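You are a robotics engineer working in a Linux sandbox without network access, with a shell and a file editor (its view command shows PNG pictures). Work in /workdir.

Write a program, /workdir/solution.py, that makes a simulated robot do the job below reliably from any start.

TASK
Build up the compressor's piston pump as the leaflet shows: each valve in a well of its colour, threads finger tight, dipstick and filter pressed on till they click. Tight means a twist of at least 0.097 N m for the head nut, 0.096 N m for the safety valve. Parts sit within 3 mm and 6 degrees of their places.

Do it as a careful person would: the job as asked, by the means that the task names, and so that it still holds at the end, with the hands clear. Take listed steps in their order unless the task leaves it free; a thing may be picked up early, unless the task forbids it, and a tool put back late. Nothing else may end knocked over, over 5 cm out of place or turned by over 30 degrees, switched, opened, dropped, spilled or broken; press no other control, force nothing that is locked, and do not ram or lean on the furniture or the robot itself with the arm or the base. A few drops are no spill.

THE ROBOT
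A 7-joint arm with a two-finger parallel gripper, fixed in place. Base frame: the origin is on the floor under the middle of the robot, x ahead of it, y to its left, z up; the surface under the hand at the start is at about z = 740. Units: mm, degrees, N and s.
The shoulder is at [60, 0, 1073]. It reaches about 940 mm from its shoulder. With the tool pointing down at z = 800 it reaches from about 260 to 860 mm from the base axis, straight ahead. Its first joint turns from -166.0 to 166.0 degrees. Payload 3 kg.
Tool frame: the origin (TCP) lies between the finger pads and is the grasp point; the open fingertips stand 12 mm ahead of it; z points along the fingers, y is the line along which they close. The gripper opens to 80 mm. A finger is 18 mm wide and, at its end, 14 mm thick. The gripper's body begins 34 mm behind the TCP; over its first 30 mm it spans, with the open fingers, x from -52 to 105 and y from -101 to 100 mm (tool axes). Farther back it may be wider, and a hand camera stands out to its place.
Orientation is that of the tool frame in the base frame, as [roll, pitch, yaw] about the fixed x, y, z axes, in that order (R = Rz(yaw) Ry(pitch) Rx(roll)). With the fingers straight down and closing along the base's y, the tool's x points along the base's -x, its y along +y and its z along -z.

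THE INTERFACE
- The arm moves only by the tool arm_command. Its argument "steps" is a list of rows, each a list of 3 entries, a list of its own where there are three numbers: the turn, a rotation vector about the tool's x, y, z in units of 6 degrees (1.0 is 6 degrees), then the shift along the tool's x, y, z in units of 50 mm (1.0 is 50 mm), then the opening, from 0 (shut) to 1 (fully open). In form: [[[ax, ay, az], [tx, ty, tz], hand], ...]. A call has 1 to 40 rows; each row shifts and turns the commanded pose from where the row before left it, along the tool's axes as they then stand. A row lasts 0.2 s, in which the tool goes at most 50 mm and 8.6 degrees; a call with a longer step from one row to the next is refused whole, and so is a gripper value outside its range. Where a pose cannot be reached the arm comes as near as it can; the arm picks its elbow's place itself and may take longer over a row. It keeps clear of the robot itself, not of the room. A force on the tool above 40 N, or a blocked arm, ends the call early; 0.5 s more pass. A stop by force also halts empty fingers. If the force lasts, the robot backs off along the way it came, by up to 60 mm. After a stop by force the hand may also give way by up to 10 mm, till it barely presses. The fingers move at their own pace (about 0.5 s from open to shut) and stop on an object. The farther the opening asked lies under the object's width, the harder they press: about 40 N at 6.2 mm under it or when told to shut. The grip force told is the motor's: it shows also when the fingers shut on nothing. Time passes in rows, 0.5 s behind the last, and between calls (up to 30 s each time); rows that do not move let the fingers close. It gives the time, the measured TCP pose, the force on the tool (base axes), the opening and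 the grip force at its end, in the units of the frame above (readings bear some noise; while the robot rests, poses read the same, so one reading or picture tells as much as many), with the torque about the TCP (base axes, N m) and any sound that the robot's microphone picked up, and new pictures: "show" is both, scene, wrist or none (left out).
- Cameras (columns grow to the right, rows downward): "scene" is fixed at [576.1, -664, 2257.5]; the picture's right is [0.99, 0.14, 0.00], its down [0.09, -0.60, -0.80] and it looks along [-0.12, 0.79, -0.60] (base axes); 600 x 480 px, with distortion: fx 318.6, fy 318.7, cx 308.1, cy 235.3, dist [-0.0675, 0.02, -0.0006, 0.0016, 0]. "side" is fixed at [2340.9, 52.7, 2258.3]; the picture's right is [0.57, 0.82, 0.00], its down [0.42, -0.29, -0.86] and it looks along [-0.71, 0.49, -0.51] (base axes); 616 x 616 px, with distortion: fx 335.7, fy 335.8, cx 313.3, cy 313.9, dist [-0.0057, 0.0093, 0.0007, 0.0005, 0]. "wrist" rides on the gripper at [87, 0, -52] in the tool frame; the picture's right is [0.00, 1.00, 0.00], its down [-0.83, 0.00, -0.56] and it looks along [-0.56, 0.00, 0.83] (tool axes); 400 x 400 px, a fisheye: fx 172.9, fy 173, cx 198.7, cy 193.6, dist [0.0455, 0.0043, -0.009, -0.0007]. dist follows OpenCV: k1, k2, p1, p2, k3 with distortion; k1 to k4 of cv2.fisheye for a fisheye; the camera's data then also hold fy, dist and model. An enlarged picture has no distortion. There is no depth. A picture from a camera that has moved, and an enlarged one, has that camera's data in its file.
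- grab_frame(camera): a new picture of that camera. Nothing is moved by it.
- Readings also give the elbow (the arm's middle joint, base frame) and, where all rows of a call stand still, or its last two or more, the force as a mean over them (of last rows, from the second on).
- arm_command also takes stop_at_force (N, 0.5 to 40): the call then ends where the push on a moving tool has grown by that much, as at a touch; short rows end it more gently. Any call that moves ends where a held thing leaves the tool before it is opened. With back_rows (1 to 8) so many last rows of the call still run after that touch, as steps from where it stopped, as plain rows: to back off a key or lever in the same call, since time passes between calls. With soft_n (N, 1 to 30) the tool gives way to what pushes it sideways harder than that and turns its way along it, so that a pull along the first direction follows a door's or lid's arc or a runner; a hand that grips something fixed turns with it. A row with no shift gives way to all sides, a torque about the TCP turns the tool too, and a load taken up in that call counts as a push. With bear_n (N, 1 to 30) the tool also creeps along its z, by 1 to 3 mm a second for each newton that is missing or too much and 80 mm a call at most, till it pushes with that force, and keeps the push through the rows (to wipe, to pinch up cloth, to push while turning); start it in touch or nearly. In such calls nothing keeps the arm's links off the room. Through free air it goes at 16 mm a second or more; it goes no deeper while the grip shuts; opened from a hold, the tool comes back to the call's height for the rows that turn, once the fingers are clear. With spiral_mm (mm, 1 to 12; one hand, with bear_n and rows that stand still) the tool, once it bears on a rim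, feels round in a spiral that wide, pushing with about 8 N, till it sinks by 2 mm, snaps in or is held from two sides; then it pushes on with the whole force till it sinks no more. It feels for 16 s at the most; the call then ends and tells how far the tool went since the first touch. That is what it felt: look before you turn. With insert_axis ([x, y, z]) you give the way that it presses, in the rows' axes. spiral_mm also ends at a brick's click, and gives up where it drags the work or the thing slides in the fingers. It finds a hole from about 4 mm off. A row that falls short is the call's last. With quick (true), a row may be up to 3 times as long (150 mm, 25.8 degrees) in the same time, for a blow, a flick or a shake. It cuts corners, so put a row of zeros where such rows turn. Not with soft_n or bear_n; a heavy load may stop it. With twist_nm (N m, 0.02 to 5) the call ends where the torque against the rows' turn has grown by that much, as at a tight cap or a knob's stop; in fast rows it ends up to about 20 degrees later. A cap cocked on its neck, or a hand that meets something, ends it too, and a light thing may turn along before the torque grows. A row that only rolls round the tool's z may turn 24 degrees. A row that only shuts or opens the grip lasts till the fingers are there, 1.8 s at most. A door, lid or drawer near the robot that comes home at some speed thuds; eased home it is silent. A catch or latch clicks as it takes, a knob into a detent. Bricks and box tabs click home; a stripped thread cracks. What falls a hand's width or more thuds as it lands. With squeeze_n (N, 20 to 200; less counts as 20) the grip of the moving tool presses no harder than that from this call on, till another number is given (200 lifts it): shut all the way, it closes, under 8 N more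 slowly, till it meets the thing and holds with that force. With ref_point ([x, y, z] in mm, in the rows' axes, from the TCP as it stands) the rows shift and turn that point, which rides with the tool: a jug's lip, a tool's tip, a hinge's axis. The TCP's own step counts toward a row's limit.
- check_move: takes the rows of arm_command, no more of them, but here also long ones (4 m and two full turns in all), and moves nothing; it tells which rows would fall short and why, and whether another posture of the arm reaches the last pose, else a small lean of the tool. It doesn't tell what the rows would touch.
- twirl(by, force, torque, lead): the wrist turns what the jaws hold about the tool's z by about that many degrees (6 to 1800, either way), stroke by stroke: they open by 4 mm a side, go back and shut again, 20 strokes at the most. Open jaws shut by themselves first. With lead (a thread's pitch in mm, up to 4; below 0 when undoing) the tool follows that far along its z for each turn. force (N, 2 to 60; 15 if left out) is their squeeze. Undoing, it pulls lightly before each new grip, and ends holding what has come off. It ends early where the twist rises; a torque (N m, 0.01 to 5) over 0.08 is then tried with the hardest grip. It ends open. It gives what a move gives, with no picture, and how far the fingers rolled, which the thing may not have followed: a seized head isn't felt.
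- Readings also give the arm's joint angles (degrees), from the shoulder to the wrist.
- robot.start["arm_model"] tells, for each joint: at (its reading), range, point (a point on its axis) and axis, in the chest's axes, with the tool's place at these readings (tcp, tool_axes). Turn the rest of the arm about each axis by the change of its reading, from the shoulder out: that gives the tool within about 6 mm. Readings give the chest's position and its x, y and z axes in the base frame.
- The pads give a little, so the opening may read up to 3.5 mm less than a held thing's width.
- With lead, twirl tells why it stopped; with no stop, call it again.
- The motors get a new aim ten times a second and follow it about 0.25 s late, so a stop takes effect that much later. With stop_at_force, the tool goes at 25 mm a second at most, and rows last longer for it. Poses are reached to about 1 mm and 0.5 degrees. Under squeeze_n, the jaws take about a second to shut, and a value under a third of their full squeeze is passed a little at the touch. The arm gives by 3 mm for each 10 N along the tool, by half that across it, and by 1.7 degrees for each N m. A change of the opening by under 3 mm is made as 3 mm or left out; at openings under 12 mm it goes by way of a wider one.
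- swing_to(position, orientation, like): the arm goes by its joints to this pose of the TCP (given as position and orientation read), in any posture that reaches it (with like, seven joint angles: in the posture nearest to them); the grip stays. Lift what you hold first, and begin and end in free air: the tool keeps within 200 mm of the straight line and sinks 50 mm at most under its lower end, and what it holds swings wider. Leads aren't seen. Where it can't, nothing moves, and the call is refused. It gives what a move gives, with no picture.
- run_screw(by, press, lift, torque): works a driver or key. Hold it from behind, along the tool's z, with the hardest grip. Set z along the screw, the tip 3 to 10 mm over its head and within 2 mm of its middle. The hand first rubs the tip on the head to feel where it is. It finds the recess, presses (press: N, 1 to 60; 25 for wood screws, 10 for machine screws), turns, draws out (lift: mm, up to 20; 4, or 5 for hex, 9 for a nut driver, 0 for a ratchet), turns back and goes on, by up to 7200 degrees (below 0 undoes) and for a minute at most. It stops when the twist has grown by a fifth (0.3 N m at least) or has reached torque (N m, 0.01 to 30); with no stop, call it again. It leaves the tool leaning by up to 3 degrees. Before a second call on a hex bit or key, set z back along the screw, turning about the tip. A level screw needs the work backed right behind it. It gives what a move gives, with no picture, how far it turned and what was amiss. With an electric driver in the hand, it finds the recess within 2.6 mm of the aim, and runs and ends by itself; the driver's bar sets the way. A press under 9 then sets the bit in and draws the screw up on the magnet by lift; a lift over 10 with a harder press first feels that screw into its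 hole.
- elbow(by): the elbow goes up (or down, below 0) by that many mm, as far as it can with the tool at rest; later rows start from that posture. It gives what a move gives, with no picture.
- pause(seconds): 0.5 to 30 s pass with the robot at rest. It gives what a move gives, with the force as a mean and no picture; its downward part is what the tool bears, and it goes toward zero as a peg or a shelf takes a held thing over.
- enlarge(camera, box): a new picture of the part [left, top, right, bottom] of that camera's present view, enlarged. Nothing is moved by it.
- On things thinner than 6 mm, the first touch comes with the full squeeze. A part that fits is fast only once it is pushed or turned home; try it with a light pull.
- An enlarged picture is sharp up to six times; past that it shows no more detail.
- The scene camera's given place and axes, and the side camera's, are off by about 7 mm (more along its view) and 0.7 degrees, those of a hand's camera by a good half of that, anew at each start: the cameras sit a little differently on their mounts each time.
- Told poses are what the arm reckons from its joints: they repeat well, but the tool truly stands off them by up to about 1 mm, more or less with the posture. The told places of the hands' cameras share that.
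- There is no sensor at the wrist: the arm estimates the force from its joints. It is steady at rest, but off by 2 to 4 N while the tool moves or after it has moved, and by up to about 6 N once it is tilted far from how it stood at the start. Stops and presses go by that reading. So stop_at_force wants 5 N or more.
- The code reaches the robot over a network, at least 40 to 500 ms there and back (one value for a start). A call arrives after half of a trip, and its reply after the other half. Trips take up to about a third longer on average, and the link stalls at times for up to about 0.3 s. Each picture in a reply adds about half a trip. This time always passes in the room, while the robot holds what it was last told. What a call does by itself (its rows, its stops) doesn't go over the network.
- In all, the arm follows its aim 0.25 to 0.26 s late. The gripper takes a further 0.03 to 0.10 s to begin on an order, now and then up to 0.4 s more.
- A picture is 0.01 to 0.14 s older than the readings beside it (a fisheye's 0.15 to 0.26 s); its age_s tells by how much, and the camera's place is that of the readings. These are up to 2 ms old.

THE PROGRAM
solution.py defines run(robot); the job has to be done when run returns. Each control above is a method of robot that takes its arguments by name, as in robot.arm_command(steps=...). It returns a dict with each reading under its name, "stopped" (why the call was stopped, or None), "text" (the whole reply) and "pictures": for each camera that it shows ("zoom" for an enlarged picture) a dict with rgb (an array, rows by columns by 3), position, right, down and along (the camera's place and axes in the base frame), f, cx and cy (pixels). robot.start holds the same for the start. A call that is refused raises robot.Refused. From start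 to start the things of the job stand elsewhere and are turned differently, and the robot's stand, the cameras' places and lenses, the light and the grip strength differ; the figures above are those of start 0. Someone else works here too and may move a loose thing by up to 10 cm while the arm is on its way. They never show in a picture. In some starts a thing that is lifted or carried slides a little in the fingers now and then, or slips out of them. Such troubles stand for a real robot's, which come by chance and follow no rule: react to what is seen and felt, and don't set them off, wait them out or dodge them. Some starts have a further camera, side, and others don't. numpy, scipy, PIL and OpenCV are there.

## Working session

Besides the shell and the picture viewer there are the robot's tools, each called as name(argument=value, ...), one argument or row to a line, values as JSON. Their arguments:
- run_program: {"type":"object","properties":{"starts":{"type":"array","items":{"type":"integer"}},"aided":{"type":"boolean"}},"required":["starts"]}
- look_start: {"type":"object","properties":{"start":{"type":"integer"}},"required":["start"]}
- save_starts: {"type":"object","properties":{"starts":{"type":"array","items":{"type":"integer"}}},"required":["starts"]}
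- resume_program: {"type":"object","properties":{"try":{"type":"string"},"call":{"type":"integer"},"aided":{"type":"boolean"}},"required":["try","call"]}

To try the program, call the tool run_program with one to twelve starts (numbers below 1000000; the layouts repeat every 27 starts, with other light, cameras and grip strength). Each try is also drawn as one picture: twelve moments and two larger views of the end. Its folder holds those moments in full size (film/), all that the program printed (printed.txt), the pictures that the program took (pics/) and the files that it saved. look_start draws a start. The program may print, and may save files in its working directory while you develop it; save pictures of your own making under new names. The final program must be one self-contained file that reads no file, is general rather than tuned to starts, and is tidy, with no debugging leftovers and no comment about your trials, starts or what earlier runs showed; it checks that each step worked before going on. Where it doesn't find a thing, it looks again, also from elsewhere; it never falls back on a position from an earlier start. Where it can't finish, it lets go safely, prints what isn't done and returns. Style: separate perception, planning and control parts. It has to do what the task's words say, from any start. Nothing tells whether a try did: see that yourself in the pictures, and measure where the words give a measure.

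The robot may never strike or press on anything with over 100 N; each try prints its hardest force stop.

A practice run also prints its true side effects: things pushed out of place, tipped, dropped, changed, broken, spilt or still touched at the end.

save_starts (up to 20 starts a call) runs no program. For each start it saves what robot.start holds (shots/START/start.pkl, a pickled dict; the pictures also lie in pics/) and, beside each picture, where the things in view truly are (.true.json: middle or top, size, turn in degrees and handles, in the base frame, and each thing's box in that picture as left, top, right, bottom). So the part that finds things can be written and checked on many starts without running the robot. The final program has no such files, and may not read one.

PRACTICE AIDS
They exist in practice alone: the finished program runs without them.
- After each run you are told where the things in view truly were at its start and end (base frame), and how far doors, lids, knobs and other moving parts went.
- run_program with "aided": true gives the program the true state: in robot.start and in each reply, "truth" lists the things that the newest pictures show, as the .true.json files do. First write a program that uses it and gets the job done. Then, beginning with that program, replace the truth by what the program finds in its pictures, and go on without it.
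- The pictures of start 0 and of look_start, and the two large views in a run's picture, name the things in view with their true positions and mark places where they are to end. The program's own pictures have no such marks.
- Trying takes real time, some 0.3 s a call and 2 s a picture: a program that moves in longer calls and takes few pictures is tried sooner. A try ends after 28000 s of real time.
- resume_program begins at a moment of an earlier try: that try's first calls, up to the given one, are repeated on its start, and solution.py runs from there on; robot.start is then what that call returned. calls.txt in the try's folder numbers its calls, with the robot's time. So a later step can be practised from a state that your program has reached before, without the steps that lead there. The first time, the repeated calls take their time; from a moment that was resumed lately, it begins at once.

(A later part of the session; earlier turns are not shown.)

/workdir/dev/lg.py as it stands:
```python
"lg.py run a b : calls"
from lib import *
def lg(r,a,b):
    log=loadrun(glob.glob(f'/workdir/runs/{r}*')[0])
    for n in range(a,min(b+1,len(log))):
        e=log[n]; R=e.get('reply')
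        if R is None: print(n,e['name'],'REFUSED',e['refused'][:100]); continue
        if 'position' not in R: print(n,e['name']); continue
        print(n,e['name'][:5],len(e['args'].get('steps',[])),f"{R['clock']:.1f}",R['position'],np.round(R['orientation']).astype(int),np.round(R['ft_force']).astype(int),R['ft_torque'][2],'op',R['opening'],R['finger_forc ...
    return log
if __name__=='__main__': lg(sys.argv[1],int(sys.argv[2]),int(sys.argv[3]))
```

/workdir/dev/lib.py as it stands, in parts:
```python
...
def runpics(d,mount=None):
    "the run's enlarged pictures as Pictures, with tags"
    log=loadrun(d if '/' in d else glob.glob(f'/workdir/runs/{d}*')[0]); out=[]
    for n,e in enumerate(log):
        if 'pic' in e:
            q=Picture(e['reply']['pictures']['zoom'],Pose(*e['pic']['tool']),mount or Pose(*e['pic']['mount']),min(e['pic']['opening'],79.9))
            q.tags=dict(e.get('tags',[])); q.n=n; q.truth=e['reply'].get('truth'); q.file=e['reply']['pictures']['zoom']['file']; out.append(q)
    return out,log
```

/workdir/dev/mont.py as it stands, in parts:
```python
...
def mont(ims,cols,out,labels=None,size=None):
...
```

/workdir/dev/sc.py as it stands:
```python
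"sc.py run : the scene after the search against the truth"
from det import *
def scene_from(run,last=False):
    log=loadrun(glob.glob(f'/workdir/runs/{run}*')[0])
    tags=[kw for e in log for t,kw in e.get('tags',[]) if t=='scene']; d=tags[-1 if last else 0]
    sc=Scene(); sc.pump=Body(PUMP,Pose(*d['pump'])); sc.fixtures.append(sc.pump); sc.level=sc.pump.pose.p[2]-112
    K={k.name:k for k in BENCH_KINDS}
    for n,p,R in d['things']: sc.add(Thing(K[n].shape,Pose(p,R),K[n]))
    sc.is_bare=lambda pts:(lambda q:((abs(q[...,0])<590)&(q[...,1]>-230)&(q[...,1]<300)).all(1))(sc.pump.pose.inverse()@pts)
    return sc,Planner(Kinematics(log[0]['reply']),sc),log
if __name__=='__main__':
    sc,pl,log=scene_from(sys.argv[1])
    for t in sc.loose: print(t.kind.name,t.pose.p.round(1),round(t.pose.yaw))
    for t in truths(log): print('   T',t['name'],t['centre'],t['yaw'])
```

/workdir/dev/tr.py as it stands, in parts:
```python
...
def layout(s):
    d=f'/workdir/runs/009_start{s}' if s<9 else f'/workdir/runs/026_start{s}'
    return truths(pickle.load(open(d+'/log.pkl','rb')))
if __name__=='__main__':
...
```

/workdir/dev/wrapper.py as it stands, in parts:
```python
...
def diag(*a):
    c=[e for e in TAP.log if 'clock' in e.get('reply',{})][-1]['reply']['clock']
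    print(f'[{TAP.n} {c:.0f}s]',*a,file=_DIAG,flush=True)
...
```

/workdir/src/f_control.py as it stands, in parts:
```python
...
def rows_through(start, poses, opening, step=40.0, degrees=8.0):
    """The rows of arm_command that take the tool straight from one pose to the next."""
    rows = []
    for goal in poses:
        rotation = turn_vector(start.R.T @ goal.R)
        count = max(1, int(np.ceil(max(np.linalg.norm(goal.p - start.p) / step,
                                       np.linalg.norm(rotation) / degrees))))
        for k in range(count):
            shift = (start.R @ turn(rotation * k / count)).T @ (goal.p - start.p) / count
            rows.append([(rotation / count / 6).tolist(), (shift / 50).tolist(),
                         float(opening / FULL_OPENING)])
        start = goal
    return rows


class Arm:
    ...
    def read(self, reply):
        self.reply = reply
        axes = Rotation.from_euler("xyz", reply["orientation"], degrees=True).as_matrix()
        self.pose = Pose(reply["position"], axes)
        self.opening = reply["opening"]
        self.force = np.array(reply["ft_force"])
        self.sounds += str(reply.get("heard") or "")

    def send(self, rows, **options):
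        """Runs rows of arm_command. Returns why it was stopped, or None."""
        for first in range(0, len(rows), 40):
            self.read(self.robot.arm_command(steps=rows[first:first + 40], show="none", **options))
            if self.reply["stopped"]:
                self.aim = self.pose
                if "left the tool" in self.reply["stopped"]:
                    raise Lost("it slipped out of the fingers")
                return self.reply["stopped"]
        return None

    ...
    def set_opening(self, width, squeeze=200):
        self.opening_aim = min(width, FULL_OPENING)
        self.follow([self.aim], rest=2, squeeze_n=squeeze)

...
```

run_program(
  starts=[0,1,3,12,13,14,21,22,23,24,25,26],
  aided=true,
)

```text
start 0: the program ran to its end; ended at 435 s after 260 calls; force stops 0; side effects: none; picture: runs/032_start0/film.png
truly, at the start (base frame, mm): copper gasket middle [88.0, 481.0, 755.0], turned -46.0 degrees; valve plate middle [317.0, 739.0, 745.0], turned -150.0 degrees; delivery valve middle [257.0, 482.0, 747.0], turned -173.0 degrees; intake valve middle [302.0, 253.0, 747.0], turned 45.0 degrees; head gasket middle [157.0, 548.0, 755.0], turned -46.0 degrees; cylinder head middle [615.0, 148.0, 767.0], turned -135.0 degrees; pleated element middle [487.0, 229.0, 751.0], turned 71.0 degrees; pump dipstick middle [-29.0, 677.0, 750.0], turned 128.0 degrees; safety valve middle [117.0, 704.0, 793.0], turned -28.0 degrees; filter base middle [726.0, 67.0, 749.0], turned 106.0 degrees; filter cover middle [752.0, 304.0, 754.0], turned -50.0 degrees; gasket rest middle [122.0, 515.0, 747.0], turned -46.0 degrees; drilled block middle [131.0, 730.0, 760.0], turned -28.0 degrees
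truly, at the end (base frame, mm): copper gasket middle [425.0, 425.0, 853.0], turned -45.0 degrees; valve plate middle [425.0, 424.0, 859.0], turned -45.0 degrees; head gasket middle [425.0, 424.0, 864.0], turned -45.0 degrees; cylinder head middle [425.0, 424.0, 892.0], turned -45.0 degrees; pleated element middle [487.0, 229.0, 751.0], turned 71.0 degrees; head nut middle [330.0, 349.0, 745.0], turned 162.0 degrees; head nut middle [362.0, 249.0, 745.0], turned -137.0 degrees; head nut middle [509.0, 100.0, 745.0], turned 14.0 degrees; head nut middle [645.0, 336.0, 745.0], turned 94.0 degrees; pump dipstick middle [493.0, 356.0, 798.0], turned -39.0 degrees; safety valve middle [117.0, 704.0, 793.0], turned -28.0 degrees; filter base middle [726.0, 67.0, 749.0], turned 106.0 degrees; filter cover middle [752.0, 304.0, 754.0], turned -50.0 degrees; leaflet middle [682.0, 608.0, 873.0], turned -47.0 degrees; gasket rest middle [122.0, 515.0, 747.0], turned -46.0 degrees
Stopped: dev stop.
Not done: head nut, head nut, head nut, head nut, safety valve, filter base, filter element, filter cover
cpu 38 s, 260 calls

start 1: the program ran to its end; ended at 220 s after 121 calls; force stops 0; side effects: none; picture: runs/032_start1/film.png
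truly, at the start (base frame, mm): copper gasket middle [161.0, 421.0, 755.0], turned -46.0 degrees; valve plate middle [422.0, 560.0, 745.0], turned 44.0 degrees; delivery valve middle [497.0, 506.0, 747.0], turned -76.0 degrees; delivery valve middle [654.0, -47.0, 747.0], turned 171.0 degrees; intake valve middle [379.0, 276.0, 747.0], turned 132.0 degrees; intake valve middle [844.0, 275.0, 747.0], turned 31.0 degrees; head gasket middle [229.0, 488.0, 755.0], turned -46.0 degrees; cylinder head middle [659.0, 43.0, 767.0], turned -44.0 degrees; pleated element middle [721.0, 118.0, 751.0], turned 21.0 degrees; pump dipstick middle [341.0, 584.0, 750.0], turned -59.0 degrees; safety valve middle [95.0, 548.0, 793.0], turned -63.0 degrees; filter base middle [467.0, 184.0, 749.0], turned 80.0 degrees; filter cover middle [662.0, 235.0, 754.0], turned 113.0 degrees; gasket rest middle [195.0, 455.0, 747.0], turned -46.0 degrees; drilled block middle [122.0, 562.0, 760.0], turned -63.0 degrees
truly, at the end (base frame, mm): copper gasket middle [400.0, 340.0, 747.0], turned -46.0 degrees; valve plate middle [422.0, 560.0, 745.0], turned 44.0 degrees; delivery valve middle [497.0, 506.0, 747.0], turned -76.0 degrees; delivery valve middle [654.0, -47.0, 747.0], turned 171.0 degrees; intake valve middle [379.0, 276.0, 747.0], turned 132.0 degrees; intake valve middle [756.0, -74.0, 747.0], turned -1.0 degrees; head gasket middle [229.0, 488.0, 755.0], turned -46.0 degrees; cylinder head middle [659.0, 43.0, 767.0], turned -44.0 degrees; pleated element middle [721.0, 118.0, 751.0], turned 21.0 degrees; head nut middle [557.0, 182.0, 745.0], turned -176.0 degrees; head nut middle [451.0, 82.0, 745.0], turned -74.0 degrees; head nut middle [337.0, 498.0, 745.0], turned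 144.0 degrees; head nut middle [296.0, 324.0, 745.0], turned -141.0 degrees; pump dipstick middle [341.0, 584.0, 750.0], turned -59.0 degrees; safety valve middle [95.0, 548.0, 793.0], turned -63.0 degrees; filter base middle [467.0, 184.0, 749.0], turned 80.0 degrees
copper gasket: it slipped out of the fingers
Stopped: no copper gasket can be got at.
Not done: copper gasket, dipstick, valve plate, blue valve, blue valve, red valve, red valve, head gasket, cylinder head, head nut, head nut, head nut, head nut, safety valve, filter base, filter element, filter cover
cpu 43 s, 121 calls

start 3: the program ran to its end; ended at 34 s after 23 calls; force stops 0; side effects: none; picture: runs/032_start3/film.png
truly, at the start (base frame, mm): copper gasket middle [150.0, 497.0, 755.0], turned -50.0 degrees; valve plate middle [290.0, 664.0, 745.0], turned 41.0 degrees; delivery valve middle [418.0, 129.0, 747.0], turned -24.0 degrees; delivery valve middle [565.0, 45.0, 747.0], turned -49.0 degrees; intake valve middle [802.0, 343.0, 747.0], turned 156.0 degrees; intake valve middle [664.0, 225.0, 747.0], turned -130.0 degrees; head gasket middle [223.0, 559.0, 755.0], turned -50.0 degrees; cylinder head middle [489.0, 228.0, 767.0], turned -88.0 degrees; pleated element middle [598.0, 434.0, 751.0], turned -77.0 degrees; head nut middle [268.0, 760.0, 745.0], turned 19.0 degrees; head nut middle [319.0, 215.0, 745.0], turned 137.0 degrees; head nut middle [258.0, 417.0, 745.0], turned -153.0 degrees; head nut middle [241.0, 308.0, 745.0], turned -89.0 degrees; pump dipstick middle [-3.0, 592.0, 750.0], turned -116.0 degrees; safety valve middle [105.0, 675.0, 793.0], turned -45.0 degrees; filter base middle [635.0, 11.0, 749.0], turned -158.0 degrees
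truly, at the end (base frame, mm): copper gasket middle [150.0, 497.0, 755.0], turned -50.0 degrees; valve plate middle [290.0, 664.0, 745.0], turned 41.0 degrees; delivery valve middle [418.0, 129.0, 747.0], turned -24.0 degrees; delivery valve middle [565.0, 45.0, 747.0], turned -49.0 degrees; intake valve middle [802.0, 343.0, 747.0], turned 156.0 degrees; intake valve middle [664.0, 225.0, 747.0], turned -130.0 degrees; head gasket middle [223.0, 559.0, 755.0], turned -50.0 degrees; cylinder head middle [489.0, 228.0, 767.0], turned -88.0 degrees; pleated element middle [598.0, 434.0, 751.0], turned -77.0 degrees; head nut middle [268.0, 760.0, 745.0], turned 19.0 degrees; pump dipstick middle [-3.0, 592.0, 750.0], turned -116.0 degrees; safety valve middle [105.0, 675.0, 793.0], turned -45.0 degrees; filter base middle [635.0, 11.0, 749.0], turned -158.0 degrees; filter cover middle [636.0, 148.0, 754.0], turned -86.0 degrees
Stopped: it found no way there; nothing moved.
Not done: copper gasket, dipstick, valve plate, blue valve, blue valve, red valve, red valve, head gasket, cylinder head, head nut, head nut, head nut, head nut, safety valve, filter base, filter element, filter cover
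cpu 2 s, 23 calls

start 12: the program crashed; ended at 119 s after 70 calls; force stops 0; side effects: none; picture: runs/032_start12/film.png
truly, at the start (base frame, mm): copper gasket middle [74.0, 530.0, 755.0], turned -32.0 degrees; valve plate middle [202.0, 686.0, 745.0], turned -37.0 degrees; delivery valve middle [229.0, 396.0, 747.0], turned 92.0 degrees; delivery valve middle [283.0, 463.0, 747.0], turned 178.0 degrees; intake valve middle [320.0, 280.0, 747.0], turned 43.0 degrees; intake valve middle [298.0, 342.0, 747.0], turned 17.0 degrees; head gasket middle [125.0, 611.0, 755.0], turned -32.0 degrees; cylinder head middle [637.0, 366.0, 767.0], turned 79.0 degrees; pleated element middle [518.0, 382.0, 751.0], turned -53.0 degrees; head nut middle [306.0, 745.0, 745.0], turned -151.0 degrees; head nut middle [417.0, 282.0, 745.0], turned -114.0 degrees; head nut middle [473.0, 250.0, 745.0], turned -9.0 degrees; head nut middle [535.0, 219.0, 745.0], turned -38.0 degrees; pump dipstick middle [181.0, 459.0, 750.0], turned -122.0 degrees; safety valve middle [62.0, 719.0, 793.0], turned -51.0 degrees; filter base middle [534.0, 473.0, 749.0], turned 3.0 degrees
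truly, at the end (base frame, mm): copper gasket middle [74.0, 530.0, 755.0], turned -32.0 degrees; valve plate middle [202.0, 686.0, 745.0], turned -37.0 degrees; delivery valve middle [229.0, 396.0, 747.0], turned 92.0 degrees; delivery valve middle [426.0, 163.0, 747.0], turned -151.0 degrees; intake valve middle [320.0, 280.0, 747.0], turned 43.0 degrees; intake valve middle [298.0, 342.0, 747.0], turned 17.0 degrees; head gasket middle [125.0, 611.0, 755.0], turned -32.0 degrees; cylinder head middle [637.0, 366.0, 767.0], turned 79.0 degrees; pleated element middle [518.0, 382.0, 751.0], turned -53.0 degrees; head nut middle [306.0, 745.0, 745.0], turned -151.0 degrees; head nut middle [417.0, 282.0, 745.0], turned -114.0 degrees; head nut middle [473.0, 250.0, 745.0], turned -9.0 degrees; head nut middle [535.0, 219.0, 745.0], turned -38.0 degrees; pump dipstick middle [181.0, 459.0, 750.0], turned -122.0 degrees; safety valve middle [62.0, 719.0, 793.0], turned -51.0 degrees; filter base middle [534.0, 473.0, 749.0], turned 3.0 degrees
filter base: the arm did not get through: it fell short
Stopped: the arm did not get through: it fell short.
Not done: copper gasket, dipstick, valve plate, blue valve, blue valve, red valve, red valve, head gasket, cylinder head, head nut, head nut, head nut, head nut, safety valve, filter base, filter element, filter cover
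cpu 36 s, 70 calls
Traceback (most recent call last):
  File "solution.py", line 1796, in run
    try: _run(TAP)
         ~~~~^^^^^
  File "solution.py", line 1756, in run
    job.stand_down()
    ~~~~~~~~~~~~~~^^
  File "solution.py", line 1746, in stand_down
    self.arm.rise()
    ~~~~~~~~~~~~~^^
  File "solution.py", line 1279, in rise
    self.move(*(way[:2] if way else [self.aim.shifted((ALOFT - self.aim.p[2]) * Z)]))
    ~~~~~~~~~^^^^^^^^^^^^^^^^^^^^^^^^^^^^^^^^^^^^^^^^^^^^^^^^^^^^^^^^^^^^^^^^^^^^^^^^
  File "solution.py", line 1274, in move
    raise Trouble(f"the arm did not get through: {stopped or 'it fell short'}")
<run_path>.Trouble: the arm did not get through: it fell short

start 13: the program ran to its end; ended at 425 s after 245 calls; force stops 0; side effects: none; picture: runs/032_start13/film.png
truly, at the start (base frame, mm): copper gasket middle [171.0, 641.0, 755.0], turned -30.0 degrees; valve plate middle [392.0, 738.0, 745.0], turned -29.0 degrees; delivery valve middle [630.0, 222.0, 747.0], turned -4.0 degrees; intake valve middle [330.0, 321.0, 747.0], turned -132.0 degrees; head gasket middle [219.0, 725.0, 755.0], turned -30.0 degrees; cylinder head middle [521.0, 374.0, 767.0], turned -139.0 degrees; pleated element middle [577.0, 623.0, 751.0], turned 130.0 degrees; head nut middle [150.0, 792.0, 745.0], turned 67.0 degrees; pump dipstick middle [333.0, 488.0, 750.0], turned -82.0 degrees; safety valve middle [2.0, 715.0, 793.0], turned -43.0 degrees; filter base middle [693.0, 431.0, 749.0], turned 88.0 degrees; filter cover middle [551.0, 273.0, 754.0], turned -144.0 degrees
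truly, at the end (base frame, mm): copper gasket middle [424.0, 566.0, 853.0], turned -45.0 degrees; valve plate middle [338.0, 701.0, 751.0], turned 7.0 degrees; delivery valve middle [630.0, 222.0, 747.0], turned -4.0 degrees; intake valve middle [330.0, 321.0, 747.0], turned -132.0 degrees; intake valve middle [613.0, 308.0, 747.0], turned -71.0 degrees; head gasket middle [230.0, 650.0, 748.0], turned -103.0 degrees; cylinder head middle [521.0, 374.0, 767.0], turned -139.0 degrees; pleated element middle [535.0, 153.0, 751.0], turned 99.0 degrees; head nut middle [408.0, 446.0, 745.0], turned 75.0 degrees; pump dipstick middle [493.0, 497.0, 798.0], turned 2.0 degrees; filter base middle [693.0, 431.0, 749.0], turned 88.0 degrees; filter cover middle [551.0, 273.0, 754.0], turned -144.0 degrees
valve plate: the valve plate has to be taken another way
valve plate: it slipped out of the fingers
Stopped: no valve plate was found.
Not done: valve plate, blue valve, blue valve, red valve, red valve, head gasket, cylinder head, head nut, head nut, head nut, head nut, safety valve, filter base, filter element, filter cover
cpu 60 s, 245 calls

start 14: the program ran to its end; ended at 249 s after 159 calls; force stops 0; side effects: none; picture: runs/032_start14/film.png
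truly, at the start (base frame, mm): copper gasket middle [311.0, 494.0, 755.0], turned -97.0 degrees; valve plate middle [552.0, 720.0, 745.0], turned 10.0 degrees; delivery valve middle [298.0, -22.0, 747.0], turned -120.0 degrees; delivery valve middle [633.0, -120.0, 747.0], turned 165.0 degrees; intake valve middle [289.0, 54.0, 747.0], turned -126.0 degrees; intake valve middle [553.0, -267.0, 747.0], turned 7.0 degrees; head gasket middle [407.0, 482.0, 755.0], turned -97.0 degrees; cylinder head middle [344.0, 211.0, 767.0], turned -27.0 degrees; pleated element middle [381.0, -177.0, 751.0], turned -35.0 degrees; head nut middle [597.0, 481.0, 745.0], turned -169.0 degrees; head nut middle [384.0, 380.0, 745.0], turned 14.0 degrees; pump dipstick middle [335.0, 661.0, 750.0], turned 157.0 degrees; safety valve middle [506.0, 621.0, 793.0], turned -79.0 degrees; filter base middle [666.0, 205.0, 749.0], turned 178.0 degrees; filter cover middle [565.0, -99.0, 754.0], turned -83.0 degrees
truly, at the end (base frame, mm): copper gasket middle [311.0, 494.0, 755.0], turned -97.0 degrees; valve plate middle [552.0, 720.0, 745.0], turned 10.0 degrees; delivery valve middle [343.0, -283.0, 747.0], turned -149.0 degrees; delivery valve middle [633.0, -120.0, 747.0], turned 165.0 degrees; intake valve middle [292.0, 357.0, 747.0], turned -65.0 degrees; intake valve middle [553.0, -267.0, 747.0], turned 7.0 degrees; head gasket middle [407.0, 482.0, 755.0], turned -97.0 degrees; cylinder head middle [344.0, 211.0, 767.0], turned -27.0 degrees; pleated element middle [381.0, -177.0, 751.0], turned -35.0 degrees; head nut middle [505.0, -41.0, 745.0], turned 89.0 degrees; head nut middle [581.0, 60.0, 745.0], turned 122.0 degrees; pump dipstick middle [335.0, 661.0, 750.0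], turned 157.0 degrees; safety valve middle [506.0, 621.0, 793.0], turned -79.0 degrees; filter base middle [666.0, 205.0, 749.0], turned 178.0 degrees; filter cover middle [565.0, -99.0, 754.0], turned -83.0 degrees
Stopped: no copper gasket was found.
Not done: copper gasket, dipstick, valve plate, blue valve, blue valve, red valve, red valve, head gasket, cylinder head, head nut, head nut, head nut, head nut, safety valve, filter base, filter element, filter cover
cpu 46 s, 159 calls

start 21: the program ran to its end; ended at 559 s after 301 calls; force stops 0; side effects: none; picture: runs/032_start21/film.png
truly, at the start (base frame, mm): copper gasket middle [8.0, 589.0, 755.0], turned -57.0 degrees; valve plate middle [131.0, 769.0, 745.0], turned 142.0 degrees; delivery valve middle [444.0, 412.0, 747.0], turned 151.0 degrees; delivery valve middle [611.0, 285.0, 747.0], turned -88.0 degrees; intake valve middle [456.0, 120.0, 747.0], turned -10.0 degrees; intake valve middle [255.0, 319.0, 747.0], turned 148.0 degrees; head gasket middle [88.0, 642.0, 755.0], turned -57.0 degrees; cylinder head middle [459.0, 282.0, 767.0], turned -178.0 degrees; pleated element middle [188.0, 390.0, 751.0], turned -66.0 degrees; head nut middle [5.0, 491.0, 745.0], turned 34.0 degrees; head nut middle [231.0, 671.0, 745.0], turned -130.0 degrees; head nut middle [298.0, 344.0, 745.0], turned 143.0 degrees; pump dipstick middle [94.0, 448.0, 750.0], turned -135.0 degrees; safety valve middle [-121.0, 625.0, 793.0], turned -47.0 degrees; filter base middle [349.0, 624.0, 749.0], turned -149.0 degrees; filter cover middle [391.0, 138.0, 754.0], turned -54.0 degrees
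truly, at the end (base frame, mm): copper gasket middle [282.0, 495.0, 853.0], turned -45.0 degrees; valve plate middle [282.0, 495.0, 859.0], turned -45.0 degrees; delivery valve middle [287.0, 473.0, 864.0], turned 114.0 degrees; delivery valve middle [260.0, 501.0, 864.0], turned 25.0 degrees; intake valve middle [306.0, 490.0, 864.0], turned 75.0 degrees; intake valve middle [277.0, 518.0, 864.0], turned 154.0 degrees; head gasket middle [283.0, 495.0, 864.0], turned -45.0 degrees; cylinder head middle [283.0, 495.0, 892.0], turned -45.0 degrees; pleated element middle [188.0, 390.0, 751.0], turned -66.0 degrees; head nut middle [5.0, 491.0, 745.0], turned 34.0 degrees; head nut middle [231.0, 671.0, 745.0], turned -130.0 degrees; head nut middle [298.0, 344.0, 745.0], turned 143.0 degrees; head nut middle [541.0, 478.0, 745.0], turned 130.0 degrees; pump dipstick middle [351.0, 427.0, 798.0], turned -12.0 degrees; safety valve middle [-121.0, 625.0, 793.0], turned -47.0 degrees; filter base middle [349.0, 624.0, 749.0], turned -149.0 degrees
Stopped: dev stop.
Not done: head nut, head nut, head nut, head nut, safety valve, filter base, filter element, filter cover
cpu 47 s, 301 calls

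start 22: the program ran to its end; ended at 123 s after 79 calls; force stops 0; side effects: twin nut0 is still touched; picture: runs/032_start22/film.png
truly, at the start (base frame, mm): copper gasket middle [119.0, 529.0, 755.0], turned -53.0 degrees; valve plate middle [331.0, 626.0, 745.0], turned -3.0 degrees; delivery valve middle [545.0, 122.0, 747.0], turned -85.0 degrees; delivery valve middle [580.0, 92.0, 747.0], turned -80.0 degrees; intake valve middle [476.0, 222.0, 747.0], turned 170.0 degrees; intake valve middle [657.0, 143.0, 747.0], turned 156.0 degrees; head gasket middle [196.0, 586.0, 755.0], turned -53.0 degrees; cylinder head middle [632.0, 352.0, 767.0], turned 66.0 degrees; pleated element middle [635.0, 24.0, 751.0], turned 40.0 degrees; pump dipstick middle [290.0, 448.0, 750.0], turned -163.0 degrees; safety valve middle [87.0, 702.0, 793.0], turned -83.0 degrees; filter base middle [712.0, 271.0, 749.0], turned -3.0 degrees; filter cover middle [744.0, 16.0, 754.0], turned 113.0 degrees; gasket rest middle [158.0, 558.0, 747.0], turned -53.0 degrees
truly, at the end (base frame, mm): copper gasket middle [119.0, 529.0, 755.0], turned -53.0 degrees; valve plate middle [331.0, 626.0, 745.0], turned -3.0 degrees; delivery valve middle [545.0, 122.0, 747.0], turned -85.0 degrees; delivery valve middle [580.0, 92.0, 747.0], turned -80.0 degrees; intake valve middle [476.0, 222.0, 747.0], turned 170.0 degrees; intake valve middle [657.0, 143.0, 747.0], turned 156.0 degrees; head gasket middle [196.0, 586.0, 755.0], turned -53.0 degrees; cylinder head middle [632.0, 352.0, 767.0], turned 66.0 degrees; pleated element middle [635.0, 24.0, 751.0], turned 40.0 degrees; head nut middle [573.0, 437.0, 1025.0], turned 15.0 degrees; head nut middle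 [333.0, 324.0, 745.0], turned -71.0 degrees; head nut middle [295.0, 352.0, 745.0], turned 50.0 degrees; head nut middle [209.0, 465.0, 745.0], turned 179.0 degrees; pump dipstick middle [177.0, 385.0, 750.0], turned 98.0 degrees; safety valve middle [87.0, 702.0, 793.0], turned -83.0 degrees; filter base middle [712.0, 271.0, 749.0], turned -3.0 degrees
head nut: the head nut cannot be made out between the fingers
Stopped: the head nut cannot be made out between the fingers.
Not done: copper gasket, dipstick, valve plate, blue valve, blue valve, red valve, red valve, head gasket, cylinder head, head nut, head nut, head nut, head nut, safety valve, filter base, filter element, filter cover
cpu 24 s, 79 calls

start 23: the program ran to its end; ended at 534 s after 322 calls; force stops 1, the hardest at 40 N; side effects: none; picture: runs/032_start23/film.png
truly, at the start (base frame, mm): copper gasket middle [64.0, 561.0, 755.0], turned -43.0 degrees; valve plate middle [285.0, 670.0, 745.0], turned 30.0 degrees; delivery valve middle [373.0, 313.0, 747.0], turned -77.0 degrees; delivery valve middle [404.0, 209.0, 747.0], turned 133.0 degrees; intake valve middle [618.0, 305.0, 747.0], turned -76.0 degrees; intake valve middle [327.0, 355.0, 747.0], turned 124.0 degrees; head gasket middle [129.0, 632.0, 755.0], turned -43.0 degrees; cylinder head middle [711.0, 344.0, 767.0], turned 116.0 degrees; pleated element middle [495.0, 70.0, 751.0], turned -149.0 degrees; head nut middle [372.0, 646.0, 745.0], turned 108.0 degrees; pump dipstick middle [1.0, 532.0, 750.0], turned -155.0 degrees; safety valve middle [192.0, 704.0, 793.0], turned -45.0 degrees; filter base middle [505.0, 365.0, 749.0], turned 110.0 degrees; filter cover middle [565.0, 135.0, 754.0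], turned -176.0 degrees
truly, at the end (base frame, mm): copper gasket middle [354.0, 494.0, 853.0], turned -45.0 degrees; valve plate middle [354.0, 496.0, 859.0], turned -45.0 degrees; head gasket middle [353.0, 495.0, 864.0], turned -45.0 degrees; cylinder head middle [353.0, 496.0, 892.0], turned -45.0 degrees; pleated element middle [495.0, 70.0, 751.0], turned -149.0 degrees; head nut middle [562.0, 452.0, 745.0], turned -114.0 degrees; head nut middle [372.0, 646.0, 745.0], turned 108.0 degrees; head nut middle [499.0, 257.0, 745.0], turned 55.0 degrees; safety valve middle [192.0, 704.0, 793.0], turned -47.0 degrees; filter base middle [505.0, 365.0, 749.0], turned 110.0 degrees; filter cover middle [565.0, 135.0, 754.0], turned -176.0 degrees; leaflet middle [605.0, 689.0, 873.0], turned -40.0 degrees; drilled block middle [213.0, 725.0, 760.0], turned -45.0 degrees; gasket rest middle [97.0, 596.0, 747.0], turned -43.0 degrees
valve plate: something is in the way of the valve plate
Stopped: dev stop.
Not done: head nut, head nut, head nut, head nut, safety valve, filter base, filter element, filter cover
cpu 42 s, 322 calls

start 24: the program ran to its end; ended at 445 s after 277 calls; force stops 0; side effects: none; picture: runs/032_start24/film.png
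truly, at the start (base frame, mm): copper gasket middle [383.0, 242.0, 755.0], turned -45.0 degrees; valve plate middle [573.0, 412.0, 745.0], turned -160.0 degrees; delivery valve middle [587.0, 102.0, 747.0], turned -41.0 degrees; delivery valve middle [697.0, -84.0, 747.0], turned -13.0 degrees; intake valve middle [821.0, -164.0, 747.0], turned 166.0 degrees; intake valve middle [614.0, 41.0, 747.0], turned 175.0 degrees; head gasket middle [451.0, 310.0, 755.0], turned -45.0 degrees; cylinder head middle [808.0, 1.0, 767.0], turned 157.0 degrees; pleated element middle [932.0, 104.0, 751.0], turned 61.0 degrees; head nut middle [710.0, -29.0, 745.0], turned -20.0 degrees; head nut middle [614.0, -13.0, 745.0], turned -107.0 degrees; pump dipstick middle [539.0, 22.0, 750.0], turned -82.0 degrees; safety valve middle [311.0, 407.0, 793.0], turned -25.0 degrees; filter base middle [836.0, -243.0, 749.0], turned -62.0 degrees; filter cover middle [917.0, -139.0, 754.0], turned 54.0 degrees; drilled block middle [324.0, 434.0, 760.0], turned -25.0 degrees
truly, at the end (base frame, mm): copper gasket middle [672.0, 176.0, 853.0], turned -45.0 degrees; valve plate middle [672.0, 177.0, 859.0], turned -45.0 degrees; delivery valve middle [677.0, 153.0, 864.0], turned -37.0 degrees; delivery valve middle [649.0, 182.0, 864.0], turned -32.0 degrees; intake valve middle [666.0, 200.0, 864.0], turned -155.0 degrees; intake valve middle [695.0, 172.0, 864.0], turned -144.0 degrees; head gasket middle [672.0, 177.0, 864.0], turned -45.0 degrees; cylinder head middle [672.0, 177.0, 892.0], turned -45.0 degrees; pleated element middle [932.0, 104.0, 751.0], turned 61.0 degrees; head nut middle [710.0, -29.0, 745.0], turned -20.0 degrees; head nut middle [614.0, -13.0, 745.0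], turned -107.0 degrees; head nut middle [800.0, 273.0, 745.0], turned 2.0 degrees; pump dipstick middle [740.0, 108.0, 798.0], turned -79.0 degrees; safety valve middle [311.0, 407.0, 793.0], turned -25.0 degrees; filter base middle [894.0, -270.0, 749.0], turned -61.0 degrees; filter cover middle [710.0, -175.0, 754.0], turned 83.0 degrees
filter base: the filter base is not where it was
Stopped: dev stop.
Not done: head nut, head nut, head nut, head nut, safety valve, filter base, filter element, filter cover
cpu 52 s, 277 calls

start 25: the program ran to its end; ended at 706 s after 446 calls; force stops 0; side effects: none; picture: runs/032_start25/film.png
truly, at the start (base frame, mm): copper gasket middle [-11.0, 651.0, 755.0], turned -41.0 degrees; valve plate middle [181.0, 779.0, 745.0], turned -105.0 degrees; delivery valve middle [87.0, 569.0, 747.0], turned 180.0 degrees; delivery valve middle [607.0, 585.0, 747.0], turned -100.0 degrees; intake valve middle [220.0, 401.0, 747.0], turned -118.0 degrees; intake valve middle [353.0, 303.0, 747.0], turned -125.0 degrees; head gasket middle [52.0, 724.0, 755.0], turned -41.0 degrees; cylinder head middle [521.0, 344.0, 767.0], turned 104.0 degrees; pleated element middle [402.0, 395.0, 751.0], turned -155.0 degrees; head nut middle [173.0, 479.0, 745.0], turned -159.0 degrees; head nut middle [346.0, 669.0, 745.0], turned 56.0 degrees; head nut middle [382.0, 329.0, 745.0], turned 85.0 degrees; pump dipstick middle [123.0, 628.0, 750.0], turned 56.0 degrees; safety valve middle [-8.0, 823.0, 793.0], turned -49.0 degrees; filter base middle [93.0, 477.0, 749.0], turned 156.0 degrees; filter cover middle [440.0, 511.0, 754.0], turned 6.0 degrees
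truly, at the end (base frame, mm): copper gasket middle [283.0, 566.0, 853.0], turned -45.0 degrees; valve plate middle [283.0, 566.0, 859.0], turned -45.0 degrees; delivery valve middle [288.0, 543.0, 864.0], turned 126.0 degrees; delivery valve middle [432.0, 551.0, 750.0], turned -175.0 degrees; intake valve middle [306.0, 560.0, 864.0], turned -129.0 degrees; intake valve middle [278.0, 589.0, 864.0], turned -83.0 degrees; head gasket middle [52.0, 724.0, 755.0], turned -41.0 degrees; cylinder head middle [521.0, 344.0, 767.0], turned 104.0 degrees; pleated element middle [402.0, 395.0, 751.0], turned -155.0 degrees; head nut middle [626.0, 411.0, 745.0], turned 128.0 degrees; head nut middle [437.0, 244.0, 745.0], turned 76.0 degrees; head nut middle [382.0, 329.0, 745.0], turned 85.0 degrees; pump dipstick middle [351.0, 497.0, 798.0], turned -41.0 degrees; safety valve middle [-8.0, 823.0, 793.0], turned -49.0 degrees; filter base middle [93.0, 477.0, 749.0], turned 156.0 degrees; filter cover middle [661.0, 306.0, 754.0], turned -84.0 degrees
blue valve: it slipped out of the fingers
red valve: it slipped out of the fingers
Stopped: no red valve was found.
Not done: red valve, head gasket, cylinder head, head nut, head nut, head nut, head nut, safety valve, filter base, filter element, filter cover
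cpu 62 s, 446 calls

start 26: the program ran to its end; ended at 1050 s after 570 calls; force stops 0; side effects: none; picture: runs/032_start26/film.png
truly, at the start (base frame, mm): copper gasket middle [36.0, 575.0, 755.0], turned -56.0 degrees; valve plate middle [175.0, 459.0, 745.0], turned 61.0 degrees; delivery valve middle [573.0, 491.0, 747.0], turned 82.0 degrees; delivery valve middle [452.0, 199.0, 747.0], turned 168.0 degrees; intake valve middle [361.0, 172.0, 747.0], turned -165.0 degrees; head gasket middle [116.0, 629.0, 755.0], turned -56.0 degrees; cylinder head middle [474.0, 333.0, 767.0], turned 106.0 degrees; pleated element middle [208.0, 367.0, 751.0], turned -12.0 degrees; head nut middle [231.0, 415.0, 745.0], turned 2.0 degrees; head nut middle [280.0, 373.0, 745.0], turned 6.0 degrees; pump dipstick middle [223.0, 674.0, 750.0], turned -134.0 degrees; filter base middle [495.0, 553.0, 749.0], turned 3.0 degrees; filter cover middle [599.0, 217.0, 754.0], turned 156.0 degrees
truly, at the end (base frame, mm): copper gasket middle [353.0, 494.0, 853.0], turned -45.0 degrees; valve plate middle [198.0, 457.0, 751.0], turned -46.0 degrees; delivery valve middle [573.0, 491.0, 747.0], turned 82.0 degrees; delivery valve middle [452.0, 199.0, 747.0], turned 168.0 degrees; intake valve middle [716.0, 346.0, 747.0], turned 54.0 degrees; intake valve middle [361.0, 172.0, 747.0], turned -165.0 degrees; head gasket middle [116.0, 629.0, 755.0], turned -56.0 degrees; cylinder head middle [474.0, 333.0, 767.0], turned 106.0 degrees; head nut middle [585.0, 382.0, 745.0], turned 147.0 degrees; head nut middle [280.0, 373.0, 745.0], turned 6.0 degrees; head nut middle [321.0, 365.0, 745.0], turned -180.0 degrees; pump dipstick middle [422.0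, 426.0, 798.0], turned -10.0 degrees; filter base middle [495.0, 553.0, 749.0], turned 3.0 degrees; filter cover middle [599.0, 217.0, 754.0], turned 156.0 degrees
valve plate: it slipped out of the fingers
valve plate: the valve plate is not where it was
valve plate: the valve plate is not where it was
valve plate: the valve plate is not where it was
valve plate: the valve plate is not where it was
valve plate: the valve plate is not where it was
valve plate: the valve plate is not where it was
Stopped: the valve plate could not be fitted.
Not done: valve plate, blue valve, blue valve, red valve, red valve, head gasket, cylinder head, head nut, head nut, head nut, head nut, safety valve, filter base, filter element, filter cover
cpu 102 s, 570 calls
```

```bash
cd /workdir; for s in 1 3 12 14 22; do echo "== $s"; grep -v "  held" runs/032_start$s/diag.txt | cut -c1-220; done
```

```text
== 1
[19 24s] pump True (array([494.57, 353.52, 852.29]), np.float64(-44.8)) mount [ 81.95   0.83 -43.28]
[52 65s] searched 8 views; lacks []
[52 65s] moving blue valve r 831 (15, array([ 0.,  0., 12.]), 0, 0, 1.5, 'to', array([756., -73., 740.])) cpu 3
[60 88s]     took ag 0.82 off [0.6 1.5 0.8] op 18.6
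[60 88s]     way (25, [25, 25, 25, 25, 25, 25, 25, 25, 25]) cpu 1.3
[61 96s]     carried; q [-4.4, 48.4, -1.9, 96.7, 22.2, 26.0, -53.9]
[68 104s]     set down
[68 104s] moving head nut r 671 (30, array([ 0.,  0., 10.]), 12, 0, 1.5, 'to', array([295., 324., 740.])) cpu 4
[77 124s]     took ag 0.92 off [-1.   0.7  0.3] op 12.5
[77 124s]     way (40, [26, 26, 32, 52, 73, 88, 98, 45, 35, 35, 45, 55, 71, 71]) cpu 0.5
[79 135s]     carried; q [52.0, 16.7, 7.6, 139.6, -26.9, 49.6, -15.6]
[86 145s]     set down
[86 145s] moving head nut r 478 (15, array([-3.,  0., 10.]), 24, 0, 1.5, 'to', array([451.,  83., 740.])) cpu 9
[95 168s]     took ag 0.62 off [1.6 1.  0.6] op 13.3
[95 168s]     way (19, [37, 39, 39, 34, 34, 25, 25]) cpu 0.7
[96 174s]     carried; q [-33.2, 27.3, 26.9, 153.7, -47.3, -3.0, -31.8]
[103 182s]     set down
[103 182s] COPPER GASKET direct r 432 lean 0 [0. 0. 7.] cpu 0
[112 201s]     took ag 0.93 off [-1.3  0.7 -0.6] op 55.9
[112 201s]     way (26, [36, 37, 37, 37, 50, 135, 181, 181, 176]) cpu 0.7
[113 208s]    !! carry Lost('it slipped out of the fingers')
[121 219s] searched 10 views; lacks []
[121 219s] moving copper gasket r 479 None cpu 0
[121 219s]    !! choose Trouble('no copper gasket can be got at')
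== 3
[23 34s]    !! run Refused('it found no way there; nothing moved')
== 12
[19 24s] pump True (array([353.59, 495.  , 852.37]), np.float64(-45.0)) mount [ 86.98  -0.21 -52.49]
[50 59s] searched 7 views; lacks []
[50 59s] moving red valve r 513 (20, array([-3.,  0., 12.]), 0, 0, 8, 'to', array([425., 163., 740.])) cpu 17
[58 97s]     took ag 0.88 off [-0.3  3.8  1.9] op 15.4
[58 97s]     way (24, [36, 36, 30, 30, 30, 30, 30, 30]) cpu 0.9
[59 104s]     carried; q [19.9, 30.8, -16.5, 141.5, -94.8, -25.6, 27.2]
[66 113s]     set down
[66 113s] moving filter base r 671 (5, array([ 0.,  0., 10.]), 0, 0, 1.5, 'to', array([726., 216., 740.])) cpu 1
[67 116s]    !! take Trouble('the arm did not get through: it fell short')
[69 118s]    !! search Trouble('the arm did not get through: it fell short')
== 14
[19 23s] pump True (array([500.02, 199.85, 851.93]), np.float64(-89.9)) mount [ 84.49   1.25 -52.76]
[61 76s]   rejected dipstick [338. 689.]
[80 100s] searched 22 views; lacks ['copper gasket']
[80 100s] moving valve plate r 873 None cpu 15
[80 100s] moving blue valve r 233 (25, array([ 0.,  0., 12.]), 0, 0, 1.5, 'to', array([291., 356., 740.])) cpu 5
[88 136s]     took ag 0.92 off [2.6 0.7 1.5] op 18.4
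[88 136s]     way (22, [26, 26, 41, 55, 77, 52, 26, 26]) cpu 0.8
[89 143s]     carried; q [41.0, 26.7, 19.3, 134.9, -38.4, 45.4, -12.7]
[96 152s]     set down
[96 152s] moving red valve r 237 (25, array([ 0.,  0., 12.]), 0, 0, 1.5, 'to', array([ 343., -283.,  740.])) cpu 5
[105 170s]     took ag 0.92 off [ 1.2 -0.3  1.4] op 18.4
[105 170s]     way (19, [25, 25, 25, 25, 25, 25, 25]) cpu 1.0
[106 176s]     carried; q [-23.9, 23.9, -15.3, 140.5, -15.9, 37.3, -25.0]
[113 184s]     set down
[159 248s] searched 44 views; lacks ['copper gasket']
[159 248s]    !! choose Trouble('no copper gasket was found')
== 22
[19 22s] pump True (array([424.47, 424.41, 852.2 ]), np.float64(-45.1)) mount [ 87.27  -0.58 -55.06]
[50 60s] searched 7 views; lacks []
[50 60s] moving dipstick r 504 (90, array([  0.,   0., -23.]), 0, 0, 3, 'to', array([184., 380., 751.])) cpu 2
[58 81s]     took ag 0.72 off [-0.8 -1.  -0.2] op 2.9
[58 81s]     way (24, [34, 34, 35, 34, 36, 35, 27, 26]) cpu 0.7
[59 88s]     carried; q [11.8, 31.5, 43.3, 147.3, -50.1, 19.5, -79.0]
[66 96s]     set down
[66 96s] moving head nut r 674 (10, array([ 0.,  0., 10.]), 24, 0, 1.5, 'to', array([562., 224., 740.])) cpu 2
[75 114s]    !! look_at_held Trouble('the head nut cannot be made out between the fingers')
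[75 114s]     way (5, [24, 54]) cpu 0.5
[76 117s]     carried; q [41.5, 48.1, -1.3, 86.0, 1.6, 56.2, 0.5]
[78 119s]    !! look_at_held Trouble('the head nut cannot be made out between the fingers')
```

```bash
cd /workdir/dev && cat > slips.py <<'EOF'
"slips.py runs...: where held things left the tool"
from lib import *
import re
for d in sorted(sum([glob.glob(f'/workdir/runs/{r}*') for r in sys.argv[1:]],[])):
    log=pickle.load(open(d+'/log.pkl','rb')); took=None; n_take=len(re.findall('took ag',open(d+'/diag.txt').read()))
    out=[]
    for n,e in enumerate(log):
        R=e.get('reply',{})
        if 'left the tool' in (R.get('stopped') or ''):
            k=n
            while not (log[k]['name']=='arm_command' and 'squeeze_n' in log[k]['args'] and log[k]['args']['steps'][0][2]==0): k-=1
            G=log[k]['reply']
            out.append(f"   call {n} ({e['name']} {len(e['args'].get('steps',[]))} rows, {n-k} after grip) {R['stopped'][:22]} t+{R['clock']-G['clock']:.1f} sq {log[k]['args']['squeeze_n']} w {G['opening']} moved {np.linalg.norm(np.subtract(R['position'],G['position'])):.0f} up {R['position'][2]-G['position'][2]:.0f} heard {R.get('heard')} op {R['opening']}")
    print(d.split('/')[-1],n_take,'takes'); print(*out,sep='\n') if out else None
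EOF
python slips.py 029 030 031 032
```

```text
029_start0 3 takes
029_start11 8 takes
029_start15 2 takes
030_start0 8 takes
   call 206 (swing_to 0 rows, 3 after grip) the held thing left th t+5.2 sq 40.0 w 15.5 moved 277 up 274 heard thud op 0.0
   call 268 (arm_command 9 rows, 2 after grip) stopped in row 4: the  t+3.1 sq 40.0 w 15.1 moved 150 up 150 heard None op 0.0
030_start11 1 takes
   call 63 (swing_to 0 rows, 3 after grip) the held thing left th t+6.1 sq 20 w 56.0 moved 411 up 274 heard thud op 37.8
030_start15 13 takes
031_start0 0 takes
031_start11 9 takes
031_start13 0 takes
032_start0 10 takes
032_start1 4 takes
   call 113 (arm_command 33 rows, 3 after grip) stopped in row 26: the t+8.3 sq 20 w 55.9 moved 308 up 160 heard thud op 34.2
032_start12 1 takes
032_start13 5 takes
   call 143 (arm_command 40 rows, 3 after grip) stopped in row 11: the t+7.1 sq 40.0 w 56.1 moved 112 up 91 heard None op 0.0
032_start14 2 takes
032_start21 9 takes
032_start22 1 takes
032_start23 11 takes
032_start24 10 takes
032_start25 13 takes
   call 267 (arm_command 32 rows, 3 after grip) stopped in row 21: the t+7.3 sq 40.0 w 15.6 moved 221 up 116 heard thud op 0.0
   call 329 (arm_command 31 rows, 3 after grip) stopped in row 18: the t+6.8 sq 40.0 w 15.6 moved 206 up 98 heard None op 0.0
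032_start26 4 takes
   call 160 (arm_command 34 rows, 3 after grip) stopped in row 21: the t+7.7 sq 40.0 w 56.0 moved 128 up 121 heard thud op 0.0
032_start3 0 takes
```

```bash
cd /workdir && for s in 13 25 26 23; do echo "== $s"; grep -v "  held\|inspect\|in at" runs/032_start$s/diag.txt | cut -c1-200 | tail -n 22; done
```

```text
== 13
[134 257s] VALVE PLATE MOVE to [239. 467. 741.] r 808 lean 7 [-38.   0.  10.] cpu 3
[142 276s]     took ag 0.81 off [-0.6  1.1  1.4] op 55.9
[142 276s]     way (38, [108, 108, 109, 91, 52, 45, 43, 42, 41, 41, 41, 41, 34]) cpu 1.6
[143 282s]    !! carry Lost('it slipped out of the fingers')
[149 289s]   rejected valve plate [337. 705.]
[152 292s]   rejected valve plate [337. 704.]
[155 295s]   rejected valve plate [337. 703.]
[158 298s]   rejected valve plate [337. 703.]
[163 304s]   rejected valve plate [336. 704.]
[166 308s]   rejected valve plate [339. 702.]
[181 329s]   rejected valve plate [336. 705.]
[186 335s]   rejected valve plate [338. 703.]
[193 346s]   rejected valve plate [339. 706.]
[201 358s] searched 29 views; lacks ['valve plate']
[206 366s]   rejected valve plate [337. 704.]
[209 370s]   rejected valve plate [338. 702.]
[224 393s]   rejected valve plate [336. 705.]
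[229 399s]   rejected valve plate [338. 703.]
[234 405s]   rejected valve plate [337. 705.]
[237 409s]   rejected valve plate [338. 706.]
[245 425s] searched 48 views; lacks ['valve plate']
[245 425s]    !! choose Trouble('no valve plate was found')
== 25
[342 572s]   rejected red valve [427. 554.]
[345 578s]   rejected red valve [430. 555.]
[352 586s]   rejected red valve [430. 553.]
[353 586s]   rejected red valve [428. 553.]
[358 591s]   rejected red valve [429. 554.]
[361 595s]   rejected red valve [430. 555.]
[372 613s]   rejected red valve [430. 556.]
[383 626s]   rejected red valve [429. 554.]
[384 626s]   rejected red valve [428. 553.]
[389 633s]   rejected red valve [430. 555.]
[392 636s]   rejected red valve [431. 555.]
[396 641s] searched 47 views; lacks ['safety valve', 'red valve']
[403 650s]   rejected red valve [429. 554.]
[408 656s]   rejected red valve [427. 553.]
[411 661s]   rejected red valve [431. 555.]
[422 678s]   rejected red valve [431. 556.]
[423 678s]   rejected red valve [427. 553.]
[434 690s]   rejected red valve [428. 553.]
[439 696s]   rejected red valve [429. 556.]
[442 699s]   rejected red valve [431. 555.]
[446 706s] searched 68 views; lacks ['safety valve', 'red valve']
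[446 706s]    !! choose Trouble('no red valve was found')
== 26
[275 505s] searched 74 views; lacks ['drilled block', 'head nut']
[275 505s] moving valve plate r 476 (7, array([-20.,   0.,  10.]), 0, 0, 1.5, 'to', array([529.,  74., 741.])) cpu 2
[275 505s] VALVE PLATE MOVE to [529.  74. 741.] r 476 lean 7 [-20.   0.  10.] cpu 2
[278 513s]    !! take Lost('the valve plate is not where it was')
[334 614s] searched 100 views; lacks ['drilled block', 'head nut']
[334 614s] moving valve plate r 476 (7, array([-20.,   0.,  10.]), 0, 0, 1.5, 'to', array([529.,  74., 741.])) cpu 3
[334 614s] VALVE PLATE MOVE to [529.  74. 741.] r 476 lean 7 [-20.   0.  10.] cpu 3
[337 624s]    !! take Lost('the valve plate is not where it was')
[393 725s] searched 126 views; lacks ['drilled block', 'head nut']
[393 725s] moving valve plate r 476 (7, array([-20.,   0.,  10.]), 0, 0, 1.5, 'to', array([529.,  74., 741.])) cpu 3
[393 725s] VALVE PLATE MOVE to [529.  74. 741.] r 476 lean 7 [-20.   0.  10.] cpu 3
[396 733s]    !! take Lost('the valve plate is not where it was')
[452 833s] searched 152 views; lacks ['drilled block', 'head nut']
[452 833s] moving valve plate r 476 (7, array([-20.,   0.,  10.]), 0, 0, 1.5, 'to', array([529.,  74., 741.])) cpu 3
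[452 833s] VALVE PLATE MOVE to [529.  74. 741.] r 476 lean 7 [-20.   0.  10.] cpu 3
[455 842s]    !! take Lost('the valve plate is not where it was')
[511 941s] searched 178 views; lacks ['drilled block', 'head nut']
[511 941s] moving valve plate r 476 (7, array([-20.,   0.,  10.]), 0, 0, 1.5, 'to', array([529.,  74., 741.])) cpu 4
[511 941s] VALVE PLATE MOVE to [529.  74. 741.] r 476 lean 7 [-20.   0.  10.] cpu 4
[514 950s]    !! take Lost('the valve plate is not where it was')
[570 1049s] searched 204 views; lacks ['drilled block', 'head nut']
[570 1049s]    !! run Trouble('the valve plate could not be fitted')
== 23
[211 348s]     carried; q [43.3, 16.8, 14.2, 119.0, -6.0, 45.4, -43.1]
[221 361s] BLUE VALVE direct r 443 lean 0 [ 0.   0.  19.5] cpu 0
[230 374s]     took ag 0.87 off [1.9 0.6 1.6] op 15.6
[230 374s]     way (17, [29, 31, 125, 163, 163, 154]) cpu 0.5
[231 381s]     carried; q [51.9, 21.9, 9.4, 116.9, -5.5, 42.5, -40.2]
[241 392s] RED VALVE direct r 442 lean 0 [ 0.   0.  19.5] cpu 0
[250 406s]     took ag 0.90 off [2.6 1.3 1.6] op 15.6
[250 406s]     way (20, [29, 29, 29, 29, 126, 145, 163]) cpu 0.5
[251 412s]     carried; q [59.9, 15.8, -2.0, 124.6, 0.6, 40.3, -23.3]
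[261 424s] RED VALVE direct r 402 lean 0 [ 0.   0.  19.5] cpu 0
[270 438s]     took ag 0.91 off [1.1 0.3 1.1] op 15.6
[270 438s]     way (26, [29, 29, 28, 28, 28, 28, 70, 135, 181]) cpu 0.6
[271 446s]     carried; q [73.7, 15.9, -12.6, 121.5, 6.0, 44.2, 29.4]
[281 458s] HEAD GASKET direct r 635 lean 4 [0. 0. 7.] cpu 1
[290 473s]     took ag 0.88 off [-0.8  0.1 -0.9] op 54.7
[290 473s]     way (25, [39, 39, 39, 35, 88, 130, 179, 179, 179]) cpu 0.5
[291 482s]     carried; q [64.3, 14.5, -4.8, 125.2, 0.0, 35.9, -75.0]
[301 495s] CYLINDER HEAD direct r 737 lean 0 [ 0.  0. 25.] cpu 0
[310 508s]     took ag 0.73 off [0.7 0.1 0.1] op 55.9
[310 508s]     way (33, [35, 35, 35, 35, 44, 44, 44, 100, 154, 194, 194]) cpu 0.8
[311 518s]     carried; q [95.4, 18.2, -37.0, 120.7, 15.2, 45.6, 93.4]
[321 532s]    !! run Trouble('dev stop')
```

```bash
cd /workdir/dev && cat > va.py <<'EOF'
"va.py run:n run:n ... : the pictures at or after these calls"
from lib import *
ims=[];L=[];C={}
for a in sys.argv[1:]:
    r,n=a.split(':')
    if r not in C: C[r]=runpics(r)[0]
    p=next(p for p in C[r] if p.n>=int(n)); ims.append(p.rgb); L.append(f'{r} {p.n}')
cols=min(len(ims),3 if len(ims)<=6 else 4)
mont(ims,cols,'/workdir/view/a.png',L,size=min(600,1600//cols))
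EOF
python va.py 032_start1/:114 032_start1/:119 032_start13:144 032_start13:150 032_start25:268 032_start25:330 032_start25:334 032_start26:161 2>&1 | tail -3; sed -i "s|log=loadrun(d if '/' in d else glob.glob(f'/workdir/runs/{d}\*')\[0\]); out=\[\]|log=loadrun(rundir(d)); out=[]|" lib.py; cat >> lib.py <<'EOF'
def rundir(d):
    import os
    if d.startswith('/'): return d
    if '.' in d: d=d.replace('.','_start')
    return f'/workdir/runs/{d}' if os.path.isdir(f'/workdir/runs/{d}') else glob.glob(f'/workdir/runs/{d}*')[0]
EOF
sed -i "s|glob.glob(f'/workdir/runs/{r}\*')\[0\]|rundir(r)|" lg.py; sed -i "s|glob.glob(f'/workdir/runs/{run}\*')\[0\]|rundir(run)|" sc.py
python va.py 032.1:114 032.1:119 032.13:144 032.13:150 032.25:268 032.25:330 032.25:334 032.26:161
```

```text
    log=pickle.load(open(d+'/log.pkl','rb'))
                    ~~~~^^^^^^^^^^^^^^^^^^^
FileNotFoundError: [Errno 2] No such file or directory: '032_start1//log.pkl'
```

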